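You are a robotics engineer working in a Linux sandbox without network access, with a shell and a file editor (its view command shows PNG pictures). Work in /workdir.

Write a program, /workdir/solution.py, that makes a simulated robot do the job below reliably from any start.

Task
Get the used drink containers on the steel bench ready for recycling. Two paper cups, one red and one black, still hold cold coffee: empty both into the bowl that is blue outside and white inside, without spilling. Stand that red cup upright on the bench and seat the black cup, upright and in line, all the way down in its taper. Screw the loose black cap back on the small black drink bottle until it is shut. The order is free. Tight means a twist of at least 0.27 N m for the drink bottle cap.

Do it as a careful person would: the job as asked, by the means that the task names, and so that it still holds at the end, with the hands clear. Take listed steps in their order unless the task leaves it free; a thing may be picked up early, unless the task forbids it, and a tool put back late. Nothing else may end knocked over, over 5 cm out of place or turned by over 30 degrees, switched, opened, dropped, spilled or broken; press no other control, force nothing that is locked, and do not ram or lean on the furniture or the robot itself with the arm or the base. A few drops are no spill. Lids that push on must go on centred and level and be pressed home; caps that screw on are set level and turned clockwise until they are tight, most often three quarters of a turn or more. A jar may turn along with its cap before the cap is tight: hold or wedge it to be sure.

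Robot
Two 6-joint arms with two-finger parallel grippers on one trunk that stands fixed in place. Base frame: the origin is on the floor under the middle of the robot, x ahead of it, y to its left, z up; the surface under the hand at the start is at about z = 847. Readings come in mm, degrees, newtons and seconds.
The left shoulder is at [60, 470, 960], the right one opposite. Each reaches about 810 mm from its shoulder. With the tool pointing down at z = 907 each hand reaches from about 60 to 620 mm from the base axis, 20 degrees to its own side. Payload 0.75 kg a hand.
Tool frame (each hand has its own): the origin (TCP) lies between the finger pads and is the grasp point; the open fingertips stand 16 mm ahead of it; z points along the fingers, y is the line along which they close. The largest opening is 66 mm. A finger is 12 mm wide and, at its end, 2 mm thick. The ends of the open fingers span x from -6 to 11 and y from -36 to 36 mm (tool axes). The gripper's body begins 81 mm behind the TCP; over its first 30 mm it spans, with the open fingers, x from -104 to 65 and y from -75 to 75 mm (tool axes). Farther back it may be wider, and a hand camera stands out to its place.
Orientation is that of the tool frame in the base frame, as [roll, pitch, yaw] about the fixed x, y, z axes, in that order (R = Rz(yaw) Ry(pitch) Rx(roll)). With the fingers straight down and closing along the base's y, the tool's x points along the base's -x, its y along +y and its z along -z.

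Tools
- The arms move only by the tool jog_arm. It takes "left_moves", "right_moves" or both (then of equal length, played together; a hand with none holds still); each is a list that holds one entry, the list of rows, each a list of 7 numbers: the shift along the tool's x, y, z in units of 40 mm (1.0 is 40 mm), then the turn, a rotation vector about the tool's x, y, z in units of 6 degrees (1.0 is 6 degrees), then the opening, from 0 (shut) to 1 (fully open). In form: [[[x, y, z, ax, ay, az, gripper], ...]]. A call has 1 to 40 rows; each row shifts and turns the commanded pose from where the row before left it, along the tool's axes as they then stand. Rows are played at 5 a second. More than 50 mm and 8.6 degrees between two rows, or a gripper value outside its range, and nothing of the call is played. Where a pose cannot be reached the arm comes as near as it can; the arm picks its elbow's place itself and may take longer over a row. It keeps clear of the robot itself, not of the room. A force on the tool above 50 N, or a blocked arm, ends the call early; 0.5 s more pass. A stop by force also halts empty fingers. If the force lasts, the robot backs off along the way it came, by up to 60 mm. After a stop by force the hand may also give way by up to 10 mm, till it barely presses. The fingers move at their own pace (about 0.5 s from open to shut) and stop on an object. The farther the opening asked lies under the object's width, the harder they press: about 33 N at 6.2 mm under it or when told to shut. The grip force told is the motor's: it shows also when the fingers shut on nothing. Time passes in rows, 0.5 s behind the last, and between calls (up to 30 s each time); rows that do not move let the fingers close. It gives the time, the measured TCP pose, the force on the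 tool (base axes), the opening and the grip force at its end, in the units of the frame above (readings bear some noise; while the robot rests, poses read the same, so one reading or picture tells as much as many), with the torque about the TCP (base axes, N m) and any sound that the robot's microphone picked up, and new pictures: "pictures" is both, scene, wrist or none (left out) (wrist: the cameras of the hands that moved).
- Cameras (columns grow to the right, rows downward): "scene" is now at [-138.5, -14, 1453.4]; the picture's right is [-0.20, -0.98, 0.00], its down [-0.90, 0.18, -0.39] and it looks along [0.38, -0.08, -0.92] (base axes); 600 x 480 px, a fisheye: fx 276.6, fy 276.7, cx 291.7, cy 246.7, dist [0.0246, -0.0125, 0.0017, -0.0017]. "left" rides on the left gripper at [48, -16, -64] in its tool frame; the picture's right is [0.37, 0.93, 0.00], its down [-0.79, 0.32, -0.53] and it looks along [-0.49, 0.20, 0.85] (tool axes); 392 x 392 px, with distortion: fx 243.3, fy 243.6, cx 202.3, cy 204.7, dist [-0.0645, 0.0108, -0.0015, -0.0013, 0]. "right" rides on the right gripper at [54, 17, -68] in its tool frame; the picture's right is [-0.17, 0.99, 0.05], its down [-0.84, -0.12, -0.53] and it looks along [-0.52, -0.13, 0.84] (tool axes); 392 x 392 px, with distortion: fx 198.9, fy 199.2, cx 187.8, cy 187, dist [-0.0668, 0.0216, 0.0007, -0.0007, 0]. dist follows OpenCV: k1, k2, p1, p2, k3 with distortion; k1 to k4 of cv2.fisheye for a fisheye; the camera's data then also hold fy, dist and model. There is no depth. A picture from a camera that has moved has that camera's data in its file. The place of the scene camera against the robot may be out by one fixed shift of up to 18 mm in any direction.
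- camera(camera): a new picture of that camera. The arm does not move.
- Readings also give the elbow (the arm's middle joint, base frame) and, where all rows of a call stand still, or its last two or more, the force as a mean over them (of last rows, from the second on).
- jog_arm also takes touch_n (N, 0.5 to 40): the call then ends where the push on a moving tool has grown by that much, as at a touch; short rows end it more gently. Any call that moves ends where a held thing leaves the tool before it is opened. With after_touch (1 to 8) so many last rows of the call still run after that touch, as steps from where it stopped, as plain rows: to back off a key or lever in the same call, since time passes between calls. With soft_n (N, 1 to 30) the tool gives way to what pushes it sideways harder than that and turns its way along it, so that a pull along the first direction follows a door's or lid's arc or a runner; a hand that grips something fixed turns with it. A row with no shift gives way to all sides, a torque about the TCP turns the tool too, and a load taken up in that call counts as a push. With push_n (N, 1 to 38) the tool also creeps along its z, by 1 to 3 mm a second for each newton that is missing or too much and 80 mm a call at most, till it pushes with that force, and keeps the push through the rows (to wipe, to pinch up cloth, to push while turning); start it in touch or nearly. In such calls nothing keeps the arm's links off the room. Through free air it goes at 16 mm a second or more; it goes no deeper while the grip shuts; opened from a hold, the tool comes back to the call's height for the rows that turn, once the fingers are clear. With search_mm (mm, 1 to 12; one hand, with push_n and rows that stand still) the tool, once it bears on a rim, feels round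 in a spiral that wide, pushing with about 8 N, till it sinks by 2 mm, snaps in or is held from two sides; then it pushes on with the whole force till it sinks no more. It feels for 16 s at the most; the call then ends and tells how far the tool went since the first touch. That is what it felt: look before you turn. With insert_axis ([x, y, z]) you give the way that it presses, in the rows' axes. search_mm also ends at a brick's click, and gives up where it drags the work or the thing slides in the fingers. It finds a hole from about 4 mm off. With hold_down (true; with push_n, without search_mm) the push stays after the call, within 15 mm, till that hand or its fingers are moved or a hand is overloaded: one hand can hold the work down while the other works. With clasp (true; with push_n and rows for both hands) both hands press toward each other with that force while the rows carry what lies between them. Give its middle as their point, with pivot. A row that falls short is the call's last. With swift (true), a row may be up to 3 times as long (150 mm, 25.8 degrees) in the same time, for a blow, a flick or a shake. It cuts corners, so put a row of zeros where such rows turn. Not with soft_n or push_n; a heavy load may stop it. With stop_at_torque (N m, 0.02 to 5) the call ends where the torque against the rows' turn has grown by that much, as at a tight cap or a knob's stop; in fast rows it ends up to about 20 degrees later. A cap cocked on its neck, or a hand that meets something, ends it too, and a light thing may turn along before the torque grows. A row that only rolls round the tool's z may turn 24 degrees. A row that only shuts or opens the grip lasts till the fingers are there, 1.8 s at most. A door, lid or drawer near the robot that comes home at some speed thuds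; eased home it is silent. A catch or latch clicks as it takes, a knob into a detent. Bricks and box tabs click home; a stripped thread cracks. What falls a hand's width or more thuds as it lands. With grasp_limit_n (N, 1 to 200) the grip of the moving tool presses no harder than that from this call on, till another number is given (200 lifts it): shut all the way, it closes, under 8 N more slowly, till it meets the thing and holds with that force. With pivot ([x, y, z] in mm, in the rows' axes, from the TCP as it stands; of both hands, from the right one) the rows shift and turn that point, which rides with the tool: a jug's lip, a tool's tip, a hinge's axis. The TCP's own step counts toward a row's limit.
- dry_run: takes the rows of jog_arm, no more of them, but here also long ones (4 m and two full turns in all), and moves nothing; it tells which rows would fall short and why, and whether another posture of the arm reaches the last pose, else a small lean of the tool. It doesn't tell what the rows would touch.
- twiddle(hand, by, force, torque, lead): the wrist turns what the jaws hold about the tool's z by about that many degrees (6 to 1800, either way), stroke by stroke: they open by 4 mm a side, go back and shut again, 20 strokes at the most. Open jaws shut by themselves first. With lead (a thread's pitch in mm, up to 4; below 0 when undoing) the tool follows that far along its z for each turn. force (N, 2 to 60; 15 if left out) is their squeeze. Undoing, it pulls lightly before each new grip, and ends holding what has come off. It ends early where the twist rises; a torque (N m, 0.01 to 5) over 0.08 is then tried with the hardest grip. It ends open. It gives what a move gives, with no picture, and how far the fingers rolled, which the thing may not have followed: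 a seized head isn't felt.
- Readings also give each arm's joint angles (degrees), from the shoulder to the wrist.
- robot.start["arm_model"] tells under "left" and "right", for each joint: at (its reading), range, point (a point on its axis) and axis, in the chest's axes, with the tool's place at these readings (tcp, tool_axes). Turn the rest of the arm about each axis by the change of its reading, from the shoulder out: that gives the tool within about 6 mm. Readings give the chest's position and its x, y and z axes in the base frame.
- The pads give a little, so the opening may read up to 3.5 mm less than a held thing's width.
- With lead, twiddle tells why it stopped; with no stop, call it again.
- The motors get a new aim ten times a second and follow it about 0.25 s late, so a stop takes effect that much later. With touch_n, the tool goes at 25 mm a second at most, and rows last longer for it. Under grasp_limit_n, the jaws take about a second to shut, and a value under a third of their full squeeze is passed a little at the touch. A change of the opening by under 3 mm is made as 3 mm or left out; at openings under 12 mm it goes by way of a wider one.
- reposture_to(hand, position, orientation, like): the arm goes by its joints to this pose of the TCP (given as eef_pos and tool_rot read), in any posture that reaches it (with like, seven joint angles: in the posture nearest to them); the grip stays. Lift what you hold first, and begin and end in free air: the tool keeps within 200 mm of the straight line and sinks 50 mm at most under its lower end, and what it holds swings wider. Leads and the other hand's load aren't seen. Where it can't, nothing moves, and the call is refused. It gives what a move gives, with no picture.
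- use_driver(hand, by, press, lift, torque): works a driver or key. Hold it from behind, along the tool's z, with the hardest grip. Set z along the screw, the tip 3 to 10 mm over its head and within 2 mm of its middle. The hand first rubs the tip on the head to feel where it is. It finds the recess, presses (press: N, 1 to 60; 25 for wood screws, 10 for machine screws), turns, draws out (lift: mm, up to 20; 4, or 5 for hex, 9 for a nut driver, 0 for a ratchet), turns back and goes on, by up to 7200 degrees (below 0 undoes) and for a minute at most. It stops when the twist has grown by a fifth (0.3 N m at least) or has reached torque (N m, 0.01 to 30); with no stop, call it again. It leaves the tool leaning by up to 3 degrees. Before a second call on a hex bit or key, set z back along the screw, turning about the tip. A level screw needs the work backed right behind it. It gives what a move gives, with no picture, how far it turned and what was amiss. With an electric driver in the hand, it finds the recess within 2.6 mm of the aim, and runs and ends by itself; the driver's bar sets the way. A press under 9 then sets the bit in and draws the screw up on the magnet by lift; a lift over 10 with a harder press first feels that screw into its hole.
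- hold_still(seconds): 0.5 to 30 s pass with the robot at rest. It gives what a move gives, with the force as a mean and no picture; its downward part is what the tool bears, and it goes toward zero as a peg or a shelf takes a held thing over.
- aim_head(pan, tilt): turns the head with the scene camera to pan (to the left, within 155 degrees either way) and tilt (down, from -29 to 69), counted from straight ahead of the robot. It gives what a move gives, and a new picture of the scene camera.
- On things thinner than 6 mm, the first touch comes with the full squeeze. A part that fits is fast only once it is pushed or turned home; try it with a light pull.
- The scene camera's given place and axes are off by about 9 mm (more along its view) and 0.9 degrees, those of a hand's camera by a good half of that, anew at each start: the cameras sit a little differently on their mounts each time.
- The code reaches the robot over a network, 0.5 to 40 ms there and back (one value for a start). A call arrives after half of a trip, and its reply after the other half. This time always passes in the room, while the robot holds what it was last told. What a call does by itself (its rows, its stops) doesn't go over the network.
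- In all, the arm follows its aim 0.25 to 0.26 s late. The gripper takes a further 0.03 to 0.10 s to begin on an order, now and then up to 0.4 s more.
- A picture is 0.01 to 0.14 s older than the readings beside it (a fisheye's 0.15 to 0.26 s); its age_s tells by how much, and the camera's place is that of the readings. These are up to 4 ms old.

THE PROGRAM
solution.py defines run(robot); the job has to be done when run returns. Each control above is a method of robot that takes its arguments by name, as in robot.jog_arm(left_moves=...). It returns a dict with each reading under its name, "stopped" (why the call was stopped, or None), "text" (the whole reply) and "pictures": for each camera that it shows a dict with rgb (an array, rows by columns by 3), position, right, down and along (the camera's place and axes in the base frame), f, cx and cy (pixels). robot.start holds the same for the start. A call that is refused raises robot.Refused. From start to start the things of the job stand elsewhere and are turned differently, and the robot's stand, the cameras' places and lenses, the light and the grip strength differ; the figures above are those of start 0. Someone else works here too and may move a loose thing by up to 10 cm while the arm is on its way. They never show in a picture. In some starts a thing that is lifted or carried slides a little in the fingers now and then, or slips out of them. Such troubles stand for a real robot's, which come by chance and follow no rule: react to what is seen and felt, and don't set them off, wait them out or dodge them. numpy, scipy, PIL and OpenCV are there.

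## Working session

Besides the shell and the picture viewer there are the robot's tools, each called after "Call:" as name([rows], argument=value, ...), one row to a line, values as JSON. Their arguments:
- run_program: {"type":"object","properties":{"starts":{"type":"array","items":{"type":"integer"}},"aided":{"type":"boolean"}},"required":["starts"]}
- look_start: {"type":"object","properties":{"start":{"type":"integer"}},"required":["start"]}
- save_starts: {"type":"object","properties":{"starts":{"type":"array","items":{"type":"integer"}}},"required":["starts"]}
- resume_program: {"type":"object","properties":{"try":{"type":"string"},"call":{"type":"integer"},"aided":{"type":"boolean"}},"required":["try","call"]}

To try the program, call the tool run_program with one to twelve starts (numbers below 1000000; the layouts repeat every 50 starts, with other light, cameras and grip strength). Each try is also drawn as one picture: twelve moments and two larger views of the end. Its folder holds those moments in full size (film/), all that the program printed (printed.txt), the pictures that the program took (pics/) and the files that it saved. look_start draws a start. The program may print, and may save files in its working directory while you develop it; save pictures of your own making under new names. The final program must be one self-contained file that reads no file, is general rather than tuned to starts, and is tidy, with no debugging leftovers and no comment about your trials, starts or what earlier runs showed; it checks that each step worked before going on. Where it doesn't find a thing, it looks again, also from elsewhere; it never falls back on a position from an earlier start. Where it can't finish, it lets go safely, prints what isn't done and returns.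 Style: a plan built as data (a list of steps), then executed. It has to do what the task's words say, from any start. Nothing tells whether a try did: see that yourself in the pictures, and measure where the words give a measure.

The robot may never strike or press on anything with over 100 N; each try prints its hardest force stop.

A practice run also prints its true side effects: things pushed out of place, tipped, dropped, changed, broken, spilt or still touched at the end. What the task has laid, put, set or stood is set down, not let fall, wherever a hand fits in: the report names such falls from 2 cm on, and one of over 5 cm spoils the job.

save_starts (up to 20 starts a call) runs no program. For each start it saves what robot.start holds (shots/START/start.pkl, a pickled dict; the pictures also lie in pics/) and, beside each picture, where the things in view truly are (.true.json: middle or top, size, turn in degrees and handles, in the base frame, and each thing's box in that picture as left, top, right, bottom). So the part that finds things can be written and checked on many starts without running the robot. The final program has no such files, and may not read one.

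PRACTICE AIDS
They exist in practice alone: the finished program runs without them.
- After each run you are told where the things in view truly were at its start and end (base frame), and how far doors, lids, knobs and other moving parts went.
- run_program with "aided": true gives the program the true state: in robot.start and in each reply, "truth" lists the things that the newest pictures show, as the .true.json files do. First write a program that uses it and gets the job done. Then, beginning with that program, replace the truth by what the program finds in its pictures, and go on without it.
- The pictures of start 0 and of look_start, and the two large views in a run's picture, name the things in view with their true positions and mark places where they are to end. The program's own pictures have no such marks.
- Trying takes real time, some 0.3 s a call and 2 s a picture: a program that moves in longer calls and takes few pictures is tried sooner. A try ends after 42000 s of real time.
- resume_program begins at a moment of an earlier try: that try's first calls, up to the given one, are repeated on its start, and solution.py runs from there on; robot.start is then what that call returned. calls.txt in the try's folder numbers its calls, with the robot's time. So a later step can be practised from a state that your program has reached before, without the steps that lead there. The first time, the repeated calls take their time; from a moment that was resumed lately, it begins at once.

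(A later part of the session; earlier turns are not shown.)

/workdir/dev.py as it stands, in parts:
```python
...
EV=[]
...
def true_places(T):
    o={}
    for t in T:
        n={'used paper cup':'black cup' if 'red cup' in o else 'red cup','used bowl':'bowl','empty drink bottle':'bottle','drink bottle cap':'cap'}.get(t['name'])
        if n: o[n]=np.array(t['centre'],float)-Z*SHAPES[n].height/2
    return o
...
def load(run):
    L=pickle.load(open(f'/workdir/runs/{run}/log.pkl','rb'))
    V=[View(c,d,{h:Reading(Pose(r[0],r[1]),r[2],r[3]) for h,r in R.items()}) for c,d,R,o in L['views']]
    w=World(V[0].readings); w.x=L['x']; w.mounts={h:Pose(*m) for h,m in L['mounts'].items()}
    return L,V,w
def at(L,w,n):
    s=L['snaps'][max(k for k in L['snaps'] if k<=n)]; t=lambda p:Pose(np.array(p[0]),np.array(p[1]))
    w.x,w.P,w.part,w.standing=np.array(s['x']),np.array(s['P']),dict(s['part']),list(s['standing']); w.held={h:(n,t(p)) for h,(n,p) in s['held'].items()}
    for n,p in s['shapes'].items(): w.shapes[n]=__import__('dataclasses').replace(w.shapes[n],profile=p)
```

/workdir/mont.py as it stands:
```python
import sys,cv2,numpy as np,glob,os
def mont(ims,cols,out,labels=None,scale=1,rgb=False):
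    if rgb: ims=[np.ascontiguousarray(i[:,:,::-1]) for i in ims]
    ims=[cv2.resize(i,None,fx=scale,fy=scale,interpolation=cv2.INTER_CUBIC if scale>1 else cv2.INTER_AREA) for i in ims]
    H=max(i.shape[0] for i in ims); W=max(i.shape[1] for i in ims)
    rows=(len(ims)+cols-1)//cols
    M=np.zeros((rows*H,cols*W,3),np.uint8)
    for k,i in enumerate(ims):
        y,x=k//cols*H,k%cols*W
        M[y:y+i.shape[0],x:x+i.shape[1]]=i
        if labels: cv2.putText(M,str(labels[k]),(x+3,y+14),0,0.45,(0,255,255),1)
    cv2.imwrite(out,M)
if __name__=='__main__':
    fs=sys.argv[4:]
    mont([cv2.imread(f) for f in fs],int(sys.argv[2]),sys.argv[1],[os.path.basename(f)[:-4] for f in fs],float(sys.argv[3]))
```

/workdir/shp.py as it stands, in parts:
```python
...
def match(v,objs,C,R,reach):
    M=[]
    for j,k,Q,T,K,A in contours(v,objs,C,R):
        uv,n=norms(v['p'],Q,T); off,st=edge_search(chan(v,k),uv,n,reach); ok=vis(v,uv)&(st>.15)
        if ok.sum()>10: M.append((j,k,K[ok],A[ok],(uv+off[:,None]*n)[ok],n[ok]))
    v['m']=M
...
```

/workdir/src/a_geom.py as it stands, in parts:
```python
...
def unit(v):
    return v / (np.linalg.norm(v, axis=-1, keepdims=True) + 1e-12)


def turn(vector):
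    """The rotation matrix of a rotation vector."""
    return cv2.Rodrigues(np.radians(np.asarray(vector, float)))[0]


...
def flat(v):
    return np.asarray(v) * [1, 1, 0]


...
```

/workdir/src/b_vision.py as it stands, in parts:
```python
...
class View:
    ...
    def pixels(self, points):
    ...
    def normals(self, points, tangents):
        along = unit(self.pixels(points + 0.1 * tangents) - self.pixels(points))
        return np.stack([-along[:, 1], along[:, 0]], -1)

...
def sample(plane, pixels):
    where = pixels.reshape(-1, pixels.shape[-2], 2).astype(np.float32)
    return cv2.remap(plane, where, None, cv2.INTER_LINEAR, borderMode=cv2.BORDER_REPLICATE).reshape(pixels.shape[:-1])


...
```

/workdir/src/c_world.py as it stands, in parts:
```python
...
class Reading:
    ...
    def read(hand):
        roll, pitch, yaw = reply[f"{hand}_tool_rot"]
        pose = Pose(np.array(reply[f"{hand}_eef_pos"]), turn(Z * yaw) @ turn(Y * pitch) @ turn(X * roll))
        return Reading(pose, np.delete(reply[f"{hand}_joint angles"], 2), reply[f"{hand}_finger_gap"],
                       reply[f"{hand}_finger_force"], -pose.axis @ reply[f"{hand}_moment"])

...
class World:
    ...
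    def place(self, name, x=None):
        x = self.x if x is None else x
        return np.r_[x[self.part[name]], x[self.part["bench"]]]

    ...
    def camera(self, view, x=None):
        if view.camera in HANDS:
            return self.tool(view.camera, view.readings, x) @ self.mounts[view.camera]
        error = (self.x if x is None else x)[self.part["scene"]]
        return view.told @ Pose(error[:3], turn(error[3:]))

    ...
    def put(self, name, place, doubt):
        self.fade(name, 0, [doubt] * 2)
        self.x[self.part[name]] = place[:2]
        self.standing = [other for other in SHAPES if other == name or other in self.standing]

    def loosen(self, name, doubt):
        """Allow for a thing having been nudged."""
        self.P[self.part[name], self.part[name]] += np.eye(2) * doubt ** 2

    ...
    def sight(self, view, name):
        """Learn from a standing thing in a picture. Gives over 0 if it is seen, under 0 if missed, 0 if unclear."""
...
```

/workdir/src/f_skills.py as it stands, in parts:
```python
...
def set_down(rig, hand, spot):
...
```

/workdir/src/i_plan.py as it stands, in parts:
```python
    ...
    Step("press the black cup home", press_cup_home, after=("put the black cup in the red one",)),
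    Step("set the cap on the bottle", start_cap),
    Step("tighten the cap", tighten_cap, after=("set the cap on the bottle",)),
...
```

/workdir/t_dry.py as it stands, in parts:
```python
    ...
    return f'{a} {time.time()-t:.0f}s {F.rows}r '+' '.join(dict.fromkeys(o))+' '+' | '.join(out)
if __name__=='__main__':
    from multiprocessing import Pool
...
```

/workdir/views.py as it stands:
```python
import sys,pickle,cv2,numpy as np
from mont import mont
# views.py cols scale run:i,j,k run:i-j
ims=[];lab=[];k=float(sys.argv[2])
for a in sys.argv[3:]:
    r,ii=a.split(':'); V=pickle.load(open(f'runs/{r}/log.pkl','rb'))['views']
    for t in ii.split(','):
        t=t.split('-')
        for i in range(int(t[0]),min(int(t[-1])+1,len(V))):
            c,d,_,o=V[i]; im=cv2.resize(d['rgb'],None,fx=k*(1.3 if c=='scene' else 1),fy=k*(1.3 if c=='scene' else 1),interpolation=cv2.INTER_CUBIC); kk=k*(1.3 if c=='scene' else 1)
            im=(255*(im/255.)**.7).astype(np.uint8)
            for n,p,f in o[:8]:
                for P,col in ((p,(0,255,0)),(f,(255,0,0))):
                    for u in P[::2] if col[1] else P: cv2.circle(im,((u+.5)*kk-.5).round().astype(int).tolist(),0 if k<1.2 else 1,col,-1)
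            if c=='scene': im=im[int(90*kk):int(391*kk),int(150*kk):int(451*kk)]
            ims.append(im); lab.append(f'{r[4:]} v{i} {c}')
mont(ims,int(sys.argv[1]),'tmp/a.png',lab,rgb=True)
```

```bash
cd /workdir && cat src/b_vision.py; grep -n "BOTTLE\b\|class Shape" -A0 src/a_geom.py; sed -n '/^class Shape/,/^SHAPES/p' src/a_geom.py
```

```text
# ---------------------------------------------------------------- pictures

class View:
    """One picture with its lens and the arms' readings. Points are given in the camera's frame."""

    def __init__(self, camera, data, readings):
        self.camera, self.data, self.readings = camera, data, readings
        self.planes = [np.ascontiguousarray(data["rgb"][:, :, c], np.float32) for c in range(3)]
        self.size = np.array(self.planes[0].shape[::-1])
        u, _, vt = np.linalg.svd(np.column_stack([data["right"], data["down"], data["along"]]))
        self.told = Pose(np.array(data["position"], float), u @ vt)

    def pixels(self, points):
        d = self.data
        k = d["dist"]
        off_axis = np.hypot(points[..., 0], points[..., 1]) + 1e-9
        way = points[..., :2] / off_axis[..., None]
        angle = np.arctan2(off_axis, points[..., 2])
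        if d["model"] == "fisheye":
            xy = way * (angle * np.polyval([k[3], k[2], k[1], k[0], 1], np.minimum(angle, 1.5) ** 2))[..., None]
        else:
            xy = way * np.tan(np.minimum(angle, 1.35))[..., None]
            x, y = xy[..., 0], xy[..., 1]
            rr = np.minimum(x * x + y * y, 3.0)
            xy = xy * np.polyval([k[4], k[1], k[0], 1], rr)[..., None] + np.stack(
                [2 * k[2] * x * y + k[3] * (rr + 2 * x * x), k[2] * (rr + 2 * y * y) + 2 * k[3] * x * y], -1)
        return xy * [d["f"], d["fy"]] + [d["cx"], d["cy"]]

    def normals(self, points, tangents):
        along = unit(self.pixels(points + 0.1 * tangents) - self.pixels(points))
        return np.stack([-along[:, 1], along[:, 0]], -1)

    def scale(self, point):
        """Pixels to the mm at a point."""
        return self.data["f"] / np.linalg.norm(point)

    def plain(self):
        """1 where the picture has no edges."""
        shade = np.log(cv2.GaussianBlur(sum(self.planes) / 3, (0, 0), 1.0) + 10)
        return (cv2.morphologyEx(shade, cv2.MORPH_GRADIENT, np.ones((3, 3))) < 0.085).astype(np.float32)

    def wirework(self, mask):
        """1 on the largest patch that is dense with thin bright lines."""
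        ridges = cv2.morphologyEx(np.log(np.min(self.planes, axis=0) + 40), cv2.MORPH_TOPHAT, np.ones((5, 5)))
        dense = cv2.blur(mask * (np.minimum(ridges, 0.2) - 0.063), (15, 15)) > 1e-4
        disc = cv2.getStructuringElement(cv2.MORPH_ELLIPSE, (13, 13))
        dense = cv2.morphologyEx(np.uint8(dense), cv2.MORPH_OPEN, disc)
        patches, _ = cv2.findContours(dense, cv2.RETR_EXTERNAL, cv2.CHAIN_APPROX_SIMPLE)
        largest = [cv2.convexHull(patch) for patch in sorted(patches, key=cv2.contourArea)[-1:]]
        return cv2.fillPoly(np.zeros_like(mask), largest, 1)

    def open_mask(self, solids=(), balls=()):
        """1 where the picture isn't covered by one of these convex solids and balls."""
        mask = np.zeros(self.size[::-1], np.uint8)
        mask[3:-3, 3:-3] = 1
        for centre, radius in balls:
            if angle_between(centre, Z) < 70:
                cv2.circle(mask, self.pixels(centre).astype(int).tolist(), int(radius * self.scale(centre)), 0, -1)
        for corners in solids:
            ahead = corners[corners[:, 2] > 3]
            if len(ahead) > 2:
                hull = cv2.convexHull(np.round(self.pixels(ahead)).astype(np.int32))
                cv2.fillConvexPoly(mask, hull, 0)
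                cv2.polylines(mask, [hull], True, 0, 1 if self.camera == "scene" else 6)
        return mask.astype(np.float32)


def sample(plane, pixels):
    where = pixels.reshape(-1, pixels.shape[-2], 2).astype(np.float32)
    return cv2.remap(plane, where, None, cv2.INTER_LINEAR, borderMode=cv2.BORDER_REPLICATE).reshape(pixels.shape[:-1])


def contrast(plane, pixels, normals, apart):
    """From -1 to 1: how much lighter it is outside an outline than inside."""
    outside, inside = (sample(plane, pixels + s * apart * normals) + 10 for s in (1, -1))
    return np.clip(np.log(outside / inside) / 0.45, -1, 1)


def find_edges(plane, pixels, normals, reach):
    """The dark-to-light edge within reach along each normal, and whether there is one."""
    steps = np.arange(-reach - 1, reach + 1.01, 0.5)
    lines = pixels[:, None] + steps[None, :, None] * normals[:, None]
    beside = (normals[:, ::-1] * [1, -1])[:, None]
    shade = sum(sample(plane, lines + k * beside) for k in (-1, 0, 1)) / 3
    rise = shade[:, 2:] - shade[:, :-2]
    strength = (2 * rise / (shade[:, 2:] + shade[:, :-2] + 30))[:, 1:-1]
    peak = (rise[:, 1:-1] >= rise[:, 2:]) & (rise[:, 1:-1] > rise[:, :-2]) & (strength > 0.09)
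    merit = peak * np.minimum(strength, 0.3) * np.exp(-0.5 * (steps[2:-2] / reach) ** 2)
    best, rows = merit.argmax(1), np.arange(len(pixels))
    a, b, c = (rise[rows, best + k] for k in range(3))
    offset = steps[best + 2] + np.clip(0.25 * (a - c) / np.minimum(a - 2 * b + c, -1e-6), -0.5, 0.5)
    return pixels + offset[:, None] * normals, peak.any(1)


def best_shift(view, plane, mask, points, tangents, shifts, apart):
    """Among shifts of an outline, the one that the picture bears out best, and its score."""
    pixels = view.pixels(points + shifts[:, None])
    seen = sample(mask, pixels) > 0.5
    total = (contrast(plane, pixels, view.normals(points, tangents), apart) * seen).sum(1)
    scores = total / np.maximum(seen.sum(1), 0.6 * len(points))
    return shifts[scores.argmax()], scores.max()


@dataclass
class Fit:
    """A pose in the camera's frame, the covariance of its pivot and turn, and how well the edges agree."""
    pose: Pose
    covariance: np.ndarray
    agreement: float
    seen: float


def fit_outline(view, plane, mask, outline, pose, pivot, prior, reaches):
    """Draw an outline onto the edges. prior is the covariance of the pivot's shift and of the turn about it."""
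    stiffness = np.zeros((7, 7))
    stiffness[:6, :6], stiffness[6, 6] = np.linalg.inv(prior), 0.25 ** -2
    start, state = pose, np.zeros(7)
    for reach in reaches:
        own, tangents = outline(pose.inverse().p)
        pixels, normals = view.pixels(pose(own)), view.normals(pose(own), tangents @ pose.R.T)
        edges, found = find_edges(plane, pixels, normals, reach)
        seen = sample(mask, pixels) > 0.5
        usable = found & seen & (sample(mask, edges) > 0.5)
        noise = np.hypot(0.6, 0.5 * view.scale(pose(pivot)))
        for _ in range(3):
            points = pose(own)
            pixels = view.pixels(points)
            miss = ((pixels - edges) * normals).sum(1) + state[6]
            slope = np.column_stack([((view.pixels(points + 0.05 * e) - pixels) * normals).sum(1) / 0.05
                                     for e in np.eye(3)])
            J = np.column_stack([slope, np.radians(np.cross(points - pose(pivot), slope)), np.ones(len(own))])
            weight = usable / (1 + (3 * miss / reach) ** 2) / noise ** 2
            H = J.T @ (J * weight[:, None]) + stiffness
            state -= np.linalg.solve(H, J.T @ (weight * miss) + stiffness @ state)
            pose = start.turned(turn(state[3:6]), start(pivot)).shifted(state[:3])
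    agreeing = usable & (np.abs(miss) < 1.6 * noise)
    return Fit(pose, np.linalg.inv(H)[:6, :6], agreeing.sum() / max(seen.sum(), 1), seen.mean())


def fit_mount(view, plane, told_mount, gap):
    """Where the tool lies in its camera's frame, from the fingers' outline."""
    points, tangents = finger_edges(gap)
    tool, mask = told_mount.inverse(), view.open_mask()
    steps = np.arange(-15, 15.1, 1.25)
    shift, _ = best_shift(view, plane, mask, tool(points), tangents @ tool.R.T, grid(steps, steps, steps), 2.5)
    return fit_outline(view, plane, mask, lambda eye: (points, tangents), tool.shifted(shift), Z * FINGERTIP,
                       np.diag([4.0] * 3 + [0.3] * 3) ** 2, (6, 4, 3, 2))


def fit_thing(view, mask, shape, pose, spread, pinch=np.eye(3), play=1.0):
    """Look for a thing near a pose in the camera's frame.

    spread is the covariance of its place, pinch deforms it, and play scales how freely the fit may shift and lean.
    """
    def outline(eye, count=80):
        return [v @ pinch for v in shape.outline(np.linalg.solve(pinch, eye), count)]

    middle = pose(shape.middle)
    scale, plane = view.scale(middle), view.planes[shape.channel]
    across = np.linalg.svd(middle[None])[2][1:]
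    extent = np.minimum(3 * np.sqrt(np.diag(across @ spread @ across.T)) + 2, 70)
    step = max(1.5 / scale, extent.max() / 16)
    points, tangents = outline(pose.inverse().p, 48)
    shifts = grid(*(np.arange(-(e // step), e // step + 1) * step for e in extent)) @ across
    shift, _ = best_shift(view, plane, mask, pose(points), tangents @ pose.R.T, shifts, max(1.5, step * scale))
    prior = np.diag([3.0 * play] * 3 + [5.0 * play] * 3) ** 2
    prior[:3, :3] += 4 * spread
    widest = max(2.5, 3 * scale)
    return fit_outline(view, plane, mask, outline, pose.shifted(shift), shape.middle, prior,
                       np.geomspace(widest, max(2.0, scale), 4))


def colours(view, mask, points):
    pixels = view.pixels(points)
    return np.column_stack([sample(plane, pixels) for plane in view.planes])[sample(mask, pixels) > 0.5] + 5


def colours_within(view, mask, border):
    area = cv2.fillPoly(np.zeros(mask.shape, np.uint8), [np.round(view.pixels(border)).astype(np.int32)], 1)
    return view.data["rgb"][cv2.erode(area, None) * mask > 0] + 5.0


def looks(view, mask, shape, pose):
    """Whether the colours suit a thing of this shape, and how red its outside is."""
    eye = pose.inverse().p
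    border, _ = shape.outline(eye, 40)
    far = shape.surface(shape.height - 4, np.arctan2(-eye[1], -eye[0]) + np.linspace(-0.7, 0.7, 9)) * [0.93, 0.93, 1]
    far, halo = (colours(view, mask, pose(p)) for p in (far, border + unit(border - shape.middle) * 12))
    outside = colours_within(view, mask, pose(border))
    if min(len(outside), len(halo)) < 5:
        return False, 0.0
    ground = np.percentile(halo, 70, axis=0)
    outside, far = outside / ground, far / ground
    dark = np.median(outside[:, shape.channel]) < 0.62
    from_above = shape.light_inside and len(far) and eye[2] - shape.height > 0.3 * np.linalg.norm(eye)
    lined = not from_above or np.median(far) > 0.6
    blue = np.median(np.log(outside[:, BLUE] / outside[:, RED]))
    red = np.median(np.log(outside[:, RED] / outside[:, GREEN]))
    trace("looks", np.median(outside[:, shape.channel]), np.median(far) if from_above else 9, blue, red)  # DEV
    return dark and lined and (blue > 0.28) == (shape.channel == RED), float(red)


def search_bench(view, mask, shape, camera, centre, reach):
    """Places round a centre where the picture shows such an outline, the likeliest first."""
    to_camera, hits = camera.inverse(), []
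    for tile in centre + grid(*(np.arange(-r, r + 1, 48) for r in reach), [0]):
        pose = to_camera @ upright(tile)
        eye = pose.inverse().p
        if angle_between(pose(shape.middle), Z) > 65 or 90 - angle_between(eye, Z) > shape.steepest_view:
            continue
        step = 3 if shape.radius < 20 else 4
        offsets = np.arange(-24, 24, step)
        points, tangents = shape.outline(eye, 36)
        shift, score = best_shift(view, view.planes[shape.channel], mask, pose(points), tangents @ pose.R.T,
                                  grid(offsets, offsets, [0]) @ pose.R.T, max(1.5, 0.9 * step * view.scale(pose.p)))
        if score > 0.4:
            hits.append((score, camera(pose.p + shift)))
    return [place for _, place in sorted(hits, key=lambda hit: -hit[0])]

182:class Shape:
--
239:BOTTLE = Shape(((20.5, 0), (23.5, 5), (23.4, 50), (21.9, 100), (22.6, 117), (18.3, 135), (11.3, 150), (10.9, 162)),
--
244:CAPPED_BOTTLE = replace(BOTTLE, profile=BOTTLE.profile[:-1] + ((14.8, 153.5), (15.0, 165)))
--
247:SHAPES = {"bowl": BOWL, "bottle": BOTTLE, "red cup": CUP, "black cup": CUP, "cap": CAP}
class Shape:
    """A solid of revolution that stands on its origin. Its outside is dark in one colour channel."""
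    profile: tuple
    channel: int
    light_inside: bool
    steepest_view: float
    mirrored_under: float = -90.0
    vagueness: float = 1.0
    gives: tuple = (0.0,)
    swings: tuple = (-24, -12, 12, 24)

    def __post_init__(self):
        self.radii, self.heights = np.array(self.profile, float).T
        self.radius, self.height = self.radii.max(), self.heights[-1]
        self.middle = Z * self.height / 2

    def radius_at(self, height):
        return np.interp(height, self.heights, self.radii)

    def surface(self, height, radians):
        height, radians = np.broadcast_arrays(height, radians)
        r = self.radius_at(height)
        return np.stack([r * np.cos(radians), r * np.sin(radians), height], -1)

    def discs(self):
        """Slices (0, 0, height, radius) from foot to top."""
        heights = np.linspace(0, self.height, int(self.height / 8) + 2)
        return np.column_stack([0 * heights, 0 * heights, heights, self.radius_at(heights)])

    def rings(self, around=12):
        return self.surface(*grid(self.heights, np.arange(around) * 2 * np.pi / around).T)

    def outline(self, eye, count):
        """Points and tangents round the part of the dark outside that is seen from eye."""
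        slopes = np.diff(self.radii) / np.diff(self.heights)
        seen = (self.radii[:-1] + slopes * (eye[2] - self.heights[:-1])) / (np.hypot(*eye[:2]) + 1e-9)
        below, above = (0 if self.light_inside else np.pi * face for face in (eye[2] < 0, eye[2] > self.height))
        corners = np.repeat(np.r_[below, np.arccos(np.clip(seen, -1, 1)), above], 2)[1:-1]
        fine = np.linspace(0, len(corners) - 1, 8 * len(corners) - 7)
        spread, height = (np.interp(fine, np.arange(len(corners)), v) for v in (corners, np.repeat(self.heights, 2)))
        facing = np.arctan2(eye[1], eye[0])
        rays = unit(self.surface(height, facing + spread) - eye)
        run = np.r_[0, np.cumsum(np.linalg.norm(np.diff(rays, axis=0), axis=1))]

        def at(parts):
            where = np.abs(parts) * run[-1]
            return self.surface(np.interp(where, run, height), facing + np.sign(parts) * np.interp(where, run, spread))

        parts = (np.arange(count) + 0.5) * 2 / count - 1
        return at(parts), unit(at(parts + 0.2 / count) - at(parts - 0.2 / count))


RED, GREEN, BLUE = range(3)
THIN_WALLED = (0.0, 0.04, 0.08, 0.11, 0.14)
CUP = Shape(((19.0, 0), (28.1, 56.1)), channel=GREEN, light_inside=True, steepest_view=66, gives=THIN_WALLED)
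BOWL = Shape(((29, 0), (47, 16), (62, 35), (70.8, 52), (73.5, 67.6)),
             channel=RED, light_inside=True, steepest_view=54, vagueness=3.0)
BOTTLE = Shape(((20.5, 0), (23.5, 5), (23.4, 50), (21.9, 100), (22.6, 117), (18.3, 135), (11.3, 150), (10.9, 162)),
               channel=GREEN, light_inside=False, steepest_view=84, gives=THIN_WALLED, swings=(0,))
CAP = Shape(((14.8, 0), (15.0, 11.5)), channel=GREEN, light_inside=False, steepest_view=90, mirrored_under=24)
MOUTH = replace(CAP, profile=((11.25, 0), (11.25, 0.5)))
SEATED_CAP, NESTED_CUP = 155.0, 27.0
CAPPED_BOTTLE = replace(BOTTLE, profile=BOTTLE.profile[:-1] + ((14.8, 153.5), (15.0, 165)))
CUP_STACK = replace(CUP, profile=((19.0, 0), (27.0, 49), (25.6, 67), (CUP.radius, CUP.height + NESTED_CUP)),
                    vagueness=3.0)
SHAPES = {"bowl": BOWL, "bottle": BOTTLE, "red cup": CUP, "black cup": CUP, "cap": CAP}
```

```bash
cd /workdir && python3 views.py 3 1.2 034_start109:52,53,76,78,94,95
```

```text
(no output)
```

View /workdir/tmp/a.png

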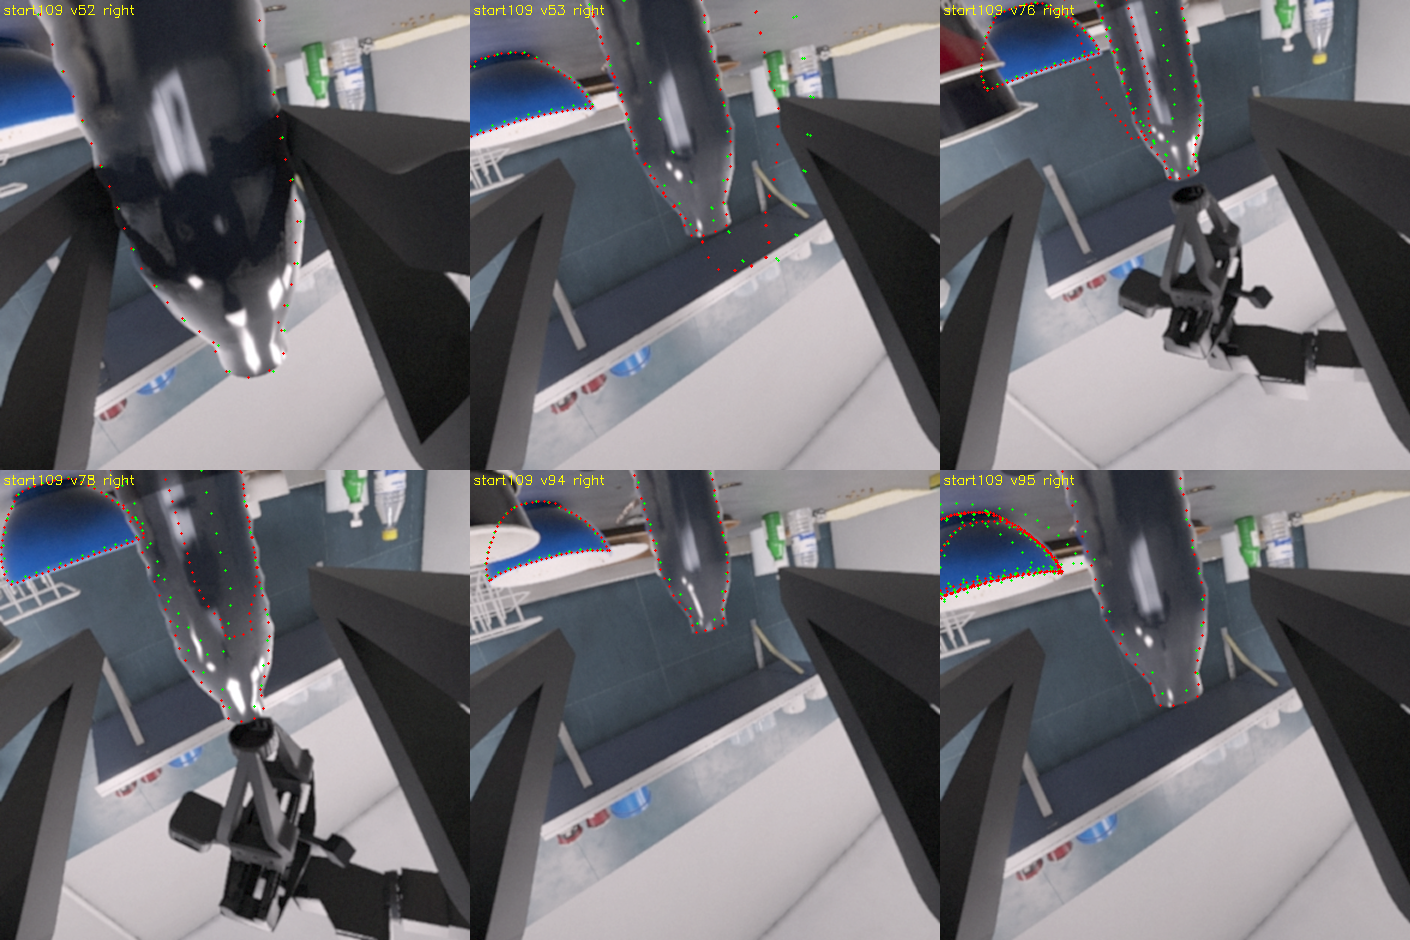

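```bash
cd /workdir
cat > t_bottle.py <<'E'
from dev import *
import dev, multiprocessing as mp
_fe = dev.find_edges
def two_sided(weight):
    def fe(plane, pixels, normals, reach):
        steps = np.arange(-reach - 1, reach + 1.01, 0.5)
        lines = pixels[:, None] + steps[None, :, None] * normals[:, None]
        beside = (normals[:, ::-1] * [1, -1])[:, None]
        shade = sum(sample(plane, lines + k * beside) for k in (-1, 0, 1)) / 3
        rise = shade[:, 2:] - shade[:, :-2]; rise = np.maximum(rise, -weight * rise)
        strength = (2 * rise / (shade[:, 2:] + shade[:, :-2] + 30))[:, 1:-1]
        peak = (rise[:, 1:-1] >= rise[:, 2:]) & (rise[:, 1:-1] > rise[:, :-2]) & (strength > 0.09)
        merit = peak * np.minimum(strength, 0.3) * np.exp(-0.5 * (steps[2:-2] / reach) ** 2)
        best, rows = merit.argmax(1), np.arange(len(pixels))
        a, b, c = (rise[rows, best + k] for k in range(3))
        offset = steps[best + 2] + np.clip(0.25 * (a - c) / np.minimum(a - 2 * b + c, -1e-6), -0.5, 0.5)
        return pixels + offset[:, None] * normals, peak.any(1)
    return fe
def one(run):
    L, V, w = load(run); out = []; G = np.random.default_rng(1)
    txt = open(f'runs/{run}/out.txt').read()
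    if 'set the cap' not in txt: return out
    truth = None; calls = [c for c in L['calls'] if 'clock' in c[2]]; k = -1; on = False
    for line in txt.split('\n'):
        on |= 'set the cap' in line
        if re.match(r'  c\d+ t\d+', line):
            k += 1
            for t in calls[k][2].get('truth', []):
                if t['name'] == 'empty drink bottle': truth = t
        m = re.match(r'  c(\d+) picture v(\d+) (left|right)', line)
        if not (m and on and truth and truth['tilt'] < 3): continue
        at(L, w, int(m[1]) - 1); v = V[int(m[2])]; w.readings = v.readings
        if 'bottle' not in w.standing or np.linalg.norm(flat(w.place('bottle') - truth['centre'])) > 22: continue
        true = w.place('bottle')
        for fake in (0, 1, 1):
            p = true + fake * turn(Z * G.uniform(0, 360)) @ X * G.uniform(30, 100); row = []
            for fe in (_fe, two_sided(1.0)):
                dev.find_edges = fe; t = copy.deepcopy(w)
                t.put('bottle', p, 15.0) if fake else t.loosen('bottle', 1.5)
                EV.clear(); t.sight(v, 'bottle')
                S = [e for e in EV if e[0] == 'sight']; Lk = [e for e in EV if e[0] == 'looks']
                if not S: break
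                _, _, _, shape, fit, pose, mask, suits, red, miss, chi = S[0]
                off = (t.camera(v) @ fit.pose)(shape.middle) - true - shape.middle
                row += [fit.agreement, fit.seen, Lk[0][1] if Lk else 9, Lk[0][3] if Lk else 9, chi, miss[:3] @ unit(pose(shape.middle)), np.linalg.norm(off)]
            else: out.append((run, int(m[2]), fake, np.linalg.norm(pose(shape.middle)), *row))
    return out
if __name__ == '__main__':
    runs = [d[5:] for r in ('030', '031', '033', '034') for d in sorted(glob.glob(f'runs/{r}_*'))]
    R = sum(mp.Pool().map(one, runs), []); pickle.dump(R, open('tmp/bottle.pkl', 'wb'))
E
nproc; time python3 t_bottle.py && python3 - <<'E'
import pickle,numpy as np
np.set_printoptions(precision=2,suppress=True,linewidth=200)
R=pickle.load(open('/workdir/tmp/bottle.pkl','rb')); A=np.array([r[2:] for r in R])
for lo,hi in ((0,100),(100,138),(138,190),(190,300),(300,900)):
    for o,n in ((2,'one'),(9,'two')):
        T=A[(A[:,0]==0)&(A[:,1]>=lo)&(A[:,1]<hi)]; F=A[(A[:,0]==1)&(A[:,1]>=lo)&(A[:,1]<hi)&(A[:,o+6]>25)&(A[:,o+4]<25)&(A[:,o+1]>.35)]
        if len(T): print(lo,hi,n,len(T),'ag',np.percentile(T[:,o],[0,2,10,50]),'dark',np.percentile(T[:,o+2],[50,90,98,100]),'blue',np.percentile(T[:,o+3],[50,98,100]),'depth',np.percentile(T[:,o+5],[2,50,98]),'| false',len(F),np.percentile(F[:,o],[50,90,100]) if len(F) else '')
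E
```

```text
2
0 100 one 127 ag [0.47 0.54 0.6  0.74] dark [0.2  0.3  0.34 0.36] blue [0.08 0.18 0.22] depth [-2.24 -0.36  3.09] | false 37 [0.37 0.56 0.61]
0 100 two 127 ag [0.6  0.63 0.71 0.83] dark [0.2  0.3  0.34 0.36] blue [0.08 0.18 0.22] depth [-5.58 -1.2   1.08] | false 38 [0.44 0.55 0.67]
100 138 one 131 ag [0.43 0.62 0.74 0.83] dark [0.27 0.34 0.37 0.39] blue [0.05 0.14 0.2 ] depth [-5.85 -2.26  1.08] | false 122 [0.38 0.48 0.66]
100 138 two 131 ag [0.67 0.69 0.75 0.86] dark [0.27 0.34 0.37 0.43] blue [0.05 0.14 0.19] depth [-8.17 -3.22 -0.45] | false 120 [0.43 0.55 0.66]
138 190 one 278 ag [0.15 0.39 0.54 0.85] dark [0.31 0.53 0.82 0.87] blue [0.05 0.18 0.25] depth [-8.48 -3.53  2.08] | false 172 [0.31 0.49 0.73]
138 190 two 278 ag [0.33 0.48 0.65 0.86] dark [0.31 0.55 0.84 0.88] blue [0.05 0.2  0.34] depth [-11.12  -4.21   1.87] | false 173 [0.35 0.54 0.71]
190 300 one 127 ag [0.29 0.42 0.76 0.89] dark [0.32 0.6  0.8  0.89] blue [0.07 0.16 0.21] depth [-11.03  -3.63   3.18] | false 278 [0.34 0.53 0.72]
190 300 two 127 ag [0.54 0.61 0.76 0.9 ] dark [0.32 0.63 0.85 0.89] blue [0.07 0.31 0.43] depth [-12.05  -4.14   2.09] | false 270 [0.39 0.57 0.7 ]
300 900 one 8 ag [0.81 0.82 0.88 0.93] dark [0.3  0.37 0.38 0.39] blue [0.04 0.06 0.06] depth [-11.12  -1.77   0.68] | false 15 [0.29 0.46 0.49]
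300 900 two 8 ag [0.87 0.88 0.91 0.96] dark [0.3  0.37 0.38 0.39] blue [0.04 0.06 0.06] depth [-11.84  -3.18   0.94] | false 14 [0.41 0.61 0.72]
real	0m36.762s
user	1m6.767s
sys	0m3.382s
```

```bash
cd /workdir && python3 - <<'E'
import pickle,numpy as np
np.set_printoptions(precision=2,suppress=True,linewidth=200)
R=pickle.load(open('/workdir/tmp/bottle.pkl','rb'))
for r in R:
    if r[2]==0 and r[3]>138 and (r[4]<.56 or r[11]<.56) : print(r[0],r[1],np.array(r[3:]))
print()
for r in R:
    if r[2]==1 and ((r[4]>.6 and r[10]>25 and r[8]<25 and r[5]>.35)): print(r[0],r[1],np.array(r[3:]))
E
```

```text
030_start24 85 [171.83   0.33   0.82   0.57   0.01   2.65  -3.16   6.36   0.48   0.81   0.56   0.02   3.77  -5.01   7.52]
030_start25 56 [186.6    0.5    0.75   0.57   0.01   3.76  -3.91   7.91   0.56   0.76   0.57   0.01   4.03  -5.04   4.67]
030_start36 55 [170.74   0.38   0.9    0.63   0.     4.17  -0.54   7.3    0.44   0.85   0.64  -0.     3.53  -4.81   6.06]
030_start36 56 [171.82   0.47   0.75   0.56  -0.01   1.3    1.42   1.61   0.66   0.81   0.57  -0.     1.33  -3.12   2.52]
030_start37 56 [188.48   0.49   0.76   0.39   0.07   5.76  -3.4   10.05   0.5    0.8    0.39   0.07   5.72  -4.24   9.89]
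030_start38 56 [184.03   0.45   0.81   0.52   0.04   3.88  -2.66   8.06   0.56   0.82   0.51   0.04   3.79  -2.19   3.19]
030_start58 64 [189.32   0.44   0.45   0.35   0.05   1.63  -0.32   2.89   0.7    0.41   0.36   0.05   1.92  -3.08   2.84]
031_start0 62 [168.65   0.55   0.53   0.23  -0.12   7.73   0.03   6.14   0.69   0.53   0.24  -0.12  10.84   0.75   2.77]
031_start0 72 [182.53   0.51   0.86   0.4    0.03   3.09  -1.65   6.42   0.53   0.88   0.41   0.02   2.95  -1.2    6.35]
031_start28 71 [183.8    0.51   0.81   0.25   0.07   4.87  -4.59   7.23   0.52   0.79   0.28   0.07   5.39  -6.75   8.79]
031_start29 70 [175.03   0.45   0.82   0.47   0.02   2.91  -4.39   6.52   0.53   0.82   0.48   0.02   2.63  -4.17   6.26]
031_start55 79 [192.05   0.29   0.39   0.44   0.02   3.03  -1.03   5.48   0.61   0.35   0.41   0.02   9.82  -1.35   3.17]
031_start55 80 [177.43   0.53   0.9    0.57  -0.     8.2   -5.06   9.91   0.64   0.88   0.57   0.     3.6   -2.81   3.65]
031_start55 81 [177.65   0.5    0.8    0.53   0.02   9.46  -6.21   9.64   0.65   0.75   0.54  -0.     3.    -3.74   3.71]
031_start61 63 [201.69   0.43   0.57   0.38   0.06   8.28  -2.53  10.66   0.64   0.56   0.38   0.06   9.26  -5.66   6.28]
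031_start64 70 [187.48   0.56   0.85   0.47   0.     6.66  -1.37   1.49   0.75   0.7    0.47  -0.     0.74  -1.68   1.87]
033_start35 100 [178.34   0.38   0.76   0.54   0.01   1.71  -3.08   4.47   0.38   0.76   0.65   0.01   1.3   -0.02   4.32]
033_start51 75 [174.56   0.54   0.7    0.54   0.05   1.05  -0.76   2.76   0.57   0.72   0.54   0.04   1.12  -1.03   1.24]
033_start63 78 [180.05   0.45   0.64   0.66   0.02   3.1   -5.45   6.91   0.48   0.65   0.68   0.02   2.58  -4.62   6.24]
033_start63 79 [181.31   0.49   0.76   0.64   0.03   1.58  -2.62   2.9    0.52   0.76   0.63   0.02   1.86  -2.61   2.74]
033_start66 65 [191.71   0.32   0.46   0.38   0.05   1.91   0.89   4.68   0.54   0.46   0.39   0.06   2.5    1.9    4.14]
033_start66 66 [175.47   0.55   0.84   0.53   0.04   4.95  -4.26   3.95   0.6    0.84   0.55   0.03   1.75  -1.17   2.09]
033_start66 67 [174.99   0.56   0.74   0.52   0.02   2.07  -2.46   2.81   0.76   0.72   0.53   0.02   2.03  -2.97   3.03]
033_start82 65 [179.23   0.48   0.8    0.45   0.04   1.96   0.72   5.61   0.58   0.8    0.44   0.04   1.94   0.39   2.1 ]
033_start82 66 [178.5    0.46   0.79   0.51   0.02   2.51  -0.19   5.85   0.57   0.79   0.5    0.02   2.35  -0.18   2.1 ]
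034_start105 75 [176.46   0.31   0.72   0.54   0.03   9.38  -1.92  10.87   0.37   0.71   0.54  -0.02  10.26  -1.21  11.52]
034_start35 68 [179.57   0.4    0.84   0.61   0.02   6.82  -0.98   7.32   0.54   0.76   0.57   0.02   2.41   1.06   4.16]
034_start54 70 [181.88   0.5    0.78   0.44   0.02   4.16  -5.38   6.89   0.68   0.75   0.45   0.02   4.65  -5.98   5.12]
034_start56 60 [160.35   0.44   0.56   0.28  -0.     3.36  -0.34   4.62   0.58   0.56   0.27   0.     8.33  -2.92   3.51]
034_start56 70 [192.71   0.51   0.51   0.32   0.07   1.89   0.01   3.31   0.61   0.51   0.34   0.07   0.75   0.58   0.88]
034_start56 71 [176.17   0.56   0.76   0.19   0.25   0.75  -0.55   0.47   0.62   0.76   0.19   0.25   0.81  -1.49   1.12]
034_start62 62 [159.5    0.15   0.5    0.37   0.06   3.83   0.56   5.28   0.33   0.49   0.37   0.05   3.5    0.23   4.51]
034_start62 74 [177.19   0.52   0.81   0.63   0.02   2.66  -3.53   6.21   0.53   0.78   0.63   0.03   2.08  -3.19   5.72]
034_start67 66 [189.02   0.46   0.65   0.4    0.05   6.64  -5.81   8.33   0.63   0.65   0.4    0.05   6.95  -6.2    4.84]
034_start77 76 [190.99   0.4    0.5    0.44   0.06   6.48  -3.35   9.4    0.54   0.46   0.44   0.06   4.91  -2.14   8.38]
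034_start77 78 [176.34   0.35   0.75   0.4    0.05  13.66  -0.74  14.89   0.43   0.72   0.4    0.05  12.75  -3.89  14.92]
034_start81 58 [176.2    0.4    0.66   0.33  -0.07  11.49  -4.27   9.51   0.53   0.69   0.34  -0.06  12.21  -6.53  10.9 ]
034_start81 66 [175.33   0.55   0.61   0.27  -0.03   7.9   -7.03   6.21   0.63   0.61   0.27  -0.02   5.84  -7.34   6.22]
034_start81 76 [188.01   0.5    0.78   0.5    0.03   2.63  -2.96   5.58   0.63   0.75   0.5    0.02   2.45  -1.44   2.17]

030_start19 55 [180.33   0.65   0.89   0.24   0.12  23.97  24.29  59.44   0.67   0.88   0.29   0.07  18.07  21.19  56.89]
030_start24 56 [200.07   0.62   0.56   0.27   0.02  10.8  -14.71  32.2    0.59   0.55   0.27   0.09  10.16 -13.17  33.49]
030_start24 61 [197.65   0.64   0.49   0.33   0.21   1.6   -4.46  52.51   0.61   0.51   0.32   0.2    1.39   4.29  61.84]
030_start24 72 [190.65   0.72   0.5    0.27   0.17  20.16   8.41  64.59   0.65   0.5    0.32   0.21  10.65  -3.85  51.02]
030_start24 72 [209.06   0.64   0.53   0.21   0.04   2.9    2.9   75.63   0.63   0.54   0.21   0.03   3.09   2.12  74.89]
030_start37 52 [174.66   0.73   0.78   0.22   0.23   8.28  -3.37  59.88   0.71   0.78   0.23   0.23   8.41  -3.75  59.34]
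031_start20 60 [196.15   0.61   1.     0.45   0.15  12.54   0.31  45.49   0.66   1.     0.4    0.16  14.48  -1.28  43.9 ]
031_start28 45 [270.58   0.61   0.71   0.7    0.01   4.26 -14.38 111.55   0.67   0.71   0.7    0.01   4.19 -13.9  111.7 ]
031_start34 44 [269.89   0.62   1.     0.3    0.13  19.85 -11.46  34.08   0.46   1.     0.34   0.11  13.37  -7.28  37.88]
031_start55 66 [239.49   0.7    0.76   0.27   0.11   6.1    4.97  86.08   0.58   0.75   0.3    0.1    7.33   5.06  86.93]
031_start64 66 [156.28   0.63   0.88   0.2    0.02  10.85  -8.14  45.32   0.7    0.88   0.22   0.02  12.01  -8.25  44.93]
033_start58 78 [120.27   0.66   0.44   0.61   0.09   9.92  -3.34 101.77   0.64   0.45   0.68   0.09  10.06  -3.09 101.82]
033_start65 70 [153.57   0.67   0.84   0.3   -0.02  11.6  -10.73  43.65   0.64   0.84   0.27   0.07  13.62  -9.88  45.36]
033_start72 59 [273.81   0.63   0.85   0.22   0.15  22.22  26.99  77.75   0.71   0.82   0.22   0.16  29.81  25.26  77.96]
034_start62 70 [161.89   0.61   0.78   0.2    0.18  12.87  -7.63  44.08   0.63   0.78   0.21   0.16  14.41  -7.51  44.49]
034_start77 60 [97.72  0.61  0.55  0.39  0.09 16.12  0.26 61.22  0.67  0.54  0.46  0.09 14.02 -0.98 62.63]
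```

```bash
cd /workdir && grep -B14 -A3 "Trouble" runs/034_start54/out.txt | cut -c1-140 | head -40; echo ======; grep -B26 -A3 "Trouble something" runs/034_start56/out.txt | cut -c1-140 | head -50
```

```text
  c24 picture v11 scene
    sight v11 scene red cup ag 0.88 seen 1.00 chi 0 [ 2.1 -2.8  2.2  0.3  0.5 -0.5]  
    sight v10 left red cup ag 0.94 seen 1.00 chi 0 [ 1.2  0.1  0.8 -0.2 -0.0  0.4]  
    candidate red cup [ 334.8 -217.7  844.1] 0.81
    sight v11 scene red cup ag 0.61 seen 0.61 chi 8 [-0.5 -5.5  5.4  5.5 -2.7  3.0]  
    candidate red cup [407.2 -43.3 844.2] 0.07
    sight v11 scene red cup ag 0.89 seen 1.00 chi 8 [-16.2  26.8  -2.1   0.2   0.4  -0.5]  
    sight v10 left red cup ag 0.95 seen 1.00 chi 0 [ 1.2  0.2  0.8 -0.2 -0.0  0.4]  
    candidate red cup [ 337.7 -219.1  843.9] 0.84
  c25 picture v12 scene
    sight v12 scene bottle ag 1.00 seen 1.00 chi 1 [ 1.0  1.0 -1.0 -0.2  0.0 -0.0]  
    sight v12 scene red cup ag 0.88 seen 1.00 chi 0 [ 0.6  0.6  1.0  0.0  0.4 -0.4]  
    sight v12 scene black cup ag 0.92 seen 0.75 chi 1 [ 0.2  0.6  1.2  1.2  0.7 -0.7]  
    sight v12 scene cap ag 1.00 seen 1.00 chi 0 [ 0.9  0.4  1.0 -1.8  0.7 -0.7]  
 Trouble the left hand can't get at the red cup
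  c26 t48 w65/9  l 23r  z1160.1 F [ -9.2  -1.9 -11.4] gap 65.90 0.00  
  c27 t49 w66/9 reposture_to l 0r {'hand': 'left', 'position': [287.2, 460.5, 1160.1], 'like': [0.8369116349394023, -20.252542007449943, 0.0
STEP 27 empty the red cup
======
    settle right [ 0.5 -1.8  1.1] 0.19 [ 0.1  0.4 -0.2  0.4 -0.2  0.0]
  c169 t282 w1845/40  r 1r  z872.1 F [-14.9 -19.4  11.7] gap 49.00 3.80  
    settle right [ 0.5 -1.8  1.1] 0.20 [ 0.3  0.5 -0.2  0.4 -0.2  0.0]
  c170 t283 w1846/40  r 1r  z872.2 F [ -9.7 -16.7  11.5] gap 49.00 3.10  
    settle right [ 0.4 -1.5  1.3] 0.76 [ 0.4  0.6 -0.2  0.4 -0.2  0.0]
  c171 t283 w1847/40  r 1r  z872.1 F [-14.3 -18.0  10.3] gap 47.30 0.10  
    settle right [ 1.4 -1.0  1.2] 0.55 [ 0.6  0.7 -0.2  0.4 -0.2  0.3]
  c172 t284 w1848/40  r 1r  z871.7 F [ 3.2 -6.1 19.4] gap 46.40 0.10  
    settle right [ 2.2 -0.6  0.9] 0.79 [ 0.7  0.7 -0.1  0.4 -0.6  0.1]
  c173 t285 w1850/40  r 1r  z871.7 F [ -3.7 -11.9  16.6] gap 46.40 0.10  
    settle right [ 2.2 -0.6  0.9] 0.79 [ 0.8  0.7  0.2  0.4 -0.6 -0.5]
  c174 t286 w1851/40  r 1r  z872.1 F [ 7.9 -3.8 19.7] gap 48.10 0.90  
  c175 picture v57 right
    sight v57 right bowl ag 0.90 seen 0.60 chi 0 [ 1.5 -0.4 -3.8  0.4 -0.2 -0.2]  
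    sight v57 right cap ag 0.99 seen 1.00 chi 2 [ 0.1  0.5 -3.5  0.7 -0.3 -0.3]  
  c176 t286 w1853/40  r 1r  z872.3 F [ 8.5 -0.4  1.0] gap 47.60 0.10  
    settle right [ 1.9  0.6 -0.0] 1.05 [ 1.0  0.7  0.3  0.4 -0.6 -1.1]
  c177 t287 w1854/40  r 1r  z872.4 F [15.5  4.8  3.2] gap 47.60 0.00  
    settle right [1.8 0.4 0.2] 1.07 [ 1.0  0.6  0.5  0.4 -0.6 -0.5]
  c178 t288 w1856/40  r 1r  z872.3 F [18.5  7.3  4.3] gap 47.30 0.10  
    settle right [1.8 0.3 0.2] 0.56 [ 1.0  0.6  0.5  0.4 -0.3  0.1]
  c179 t289 w1857/40  r 1r  z872.3 F [15.3  5.4  1.7] gap 47.30 0.00  
    settle right [1.7 0.3 0.2] 0.59 [1.0 0.6 0.5 0.4 0.1 0.1]
  c180 t290 w1859/40  r 1r  z871.8 F [ 8.5  4.8 -0.1] gap 48.10 0.20  
    settle right [-6.0  3.6 -0.1] 0.89 [1.0 0.6 0.5 0.4 0.4 0.1]
  c181 t290 w1860/40  r 2r  z871.9 F [-12.9  -7.6   5.5] gap 48.70 1.80  
 Trouble something is in the way of the right hand
  c182 t291 w1861/40  r 2r  z872.0 F [-12.3  -7.5   6.4] gap 48.70 1.90  
  c183 t294 w1864/40  r 8r  z937.3 F [-1.2 -1.0 -9.4] gap 48.10 0.10  
  c184 t298 w1870/40  r 19r  z1153.6 F [ -4.4   0.5 -10.8] gap 48.10 0.10  
```

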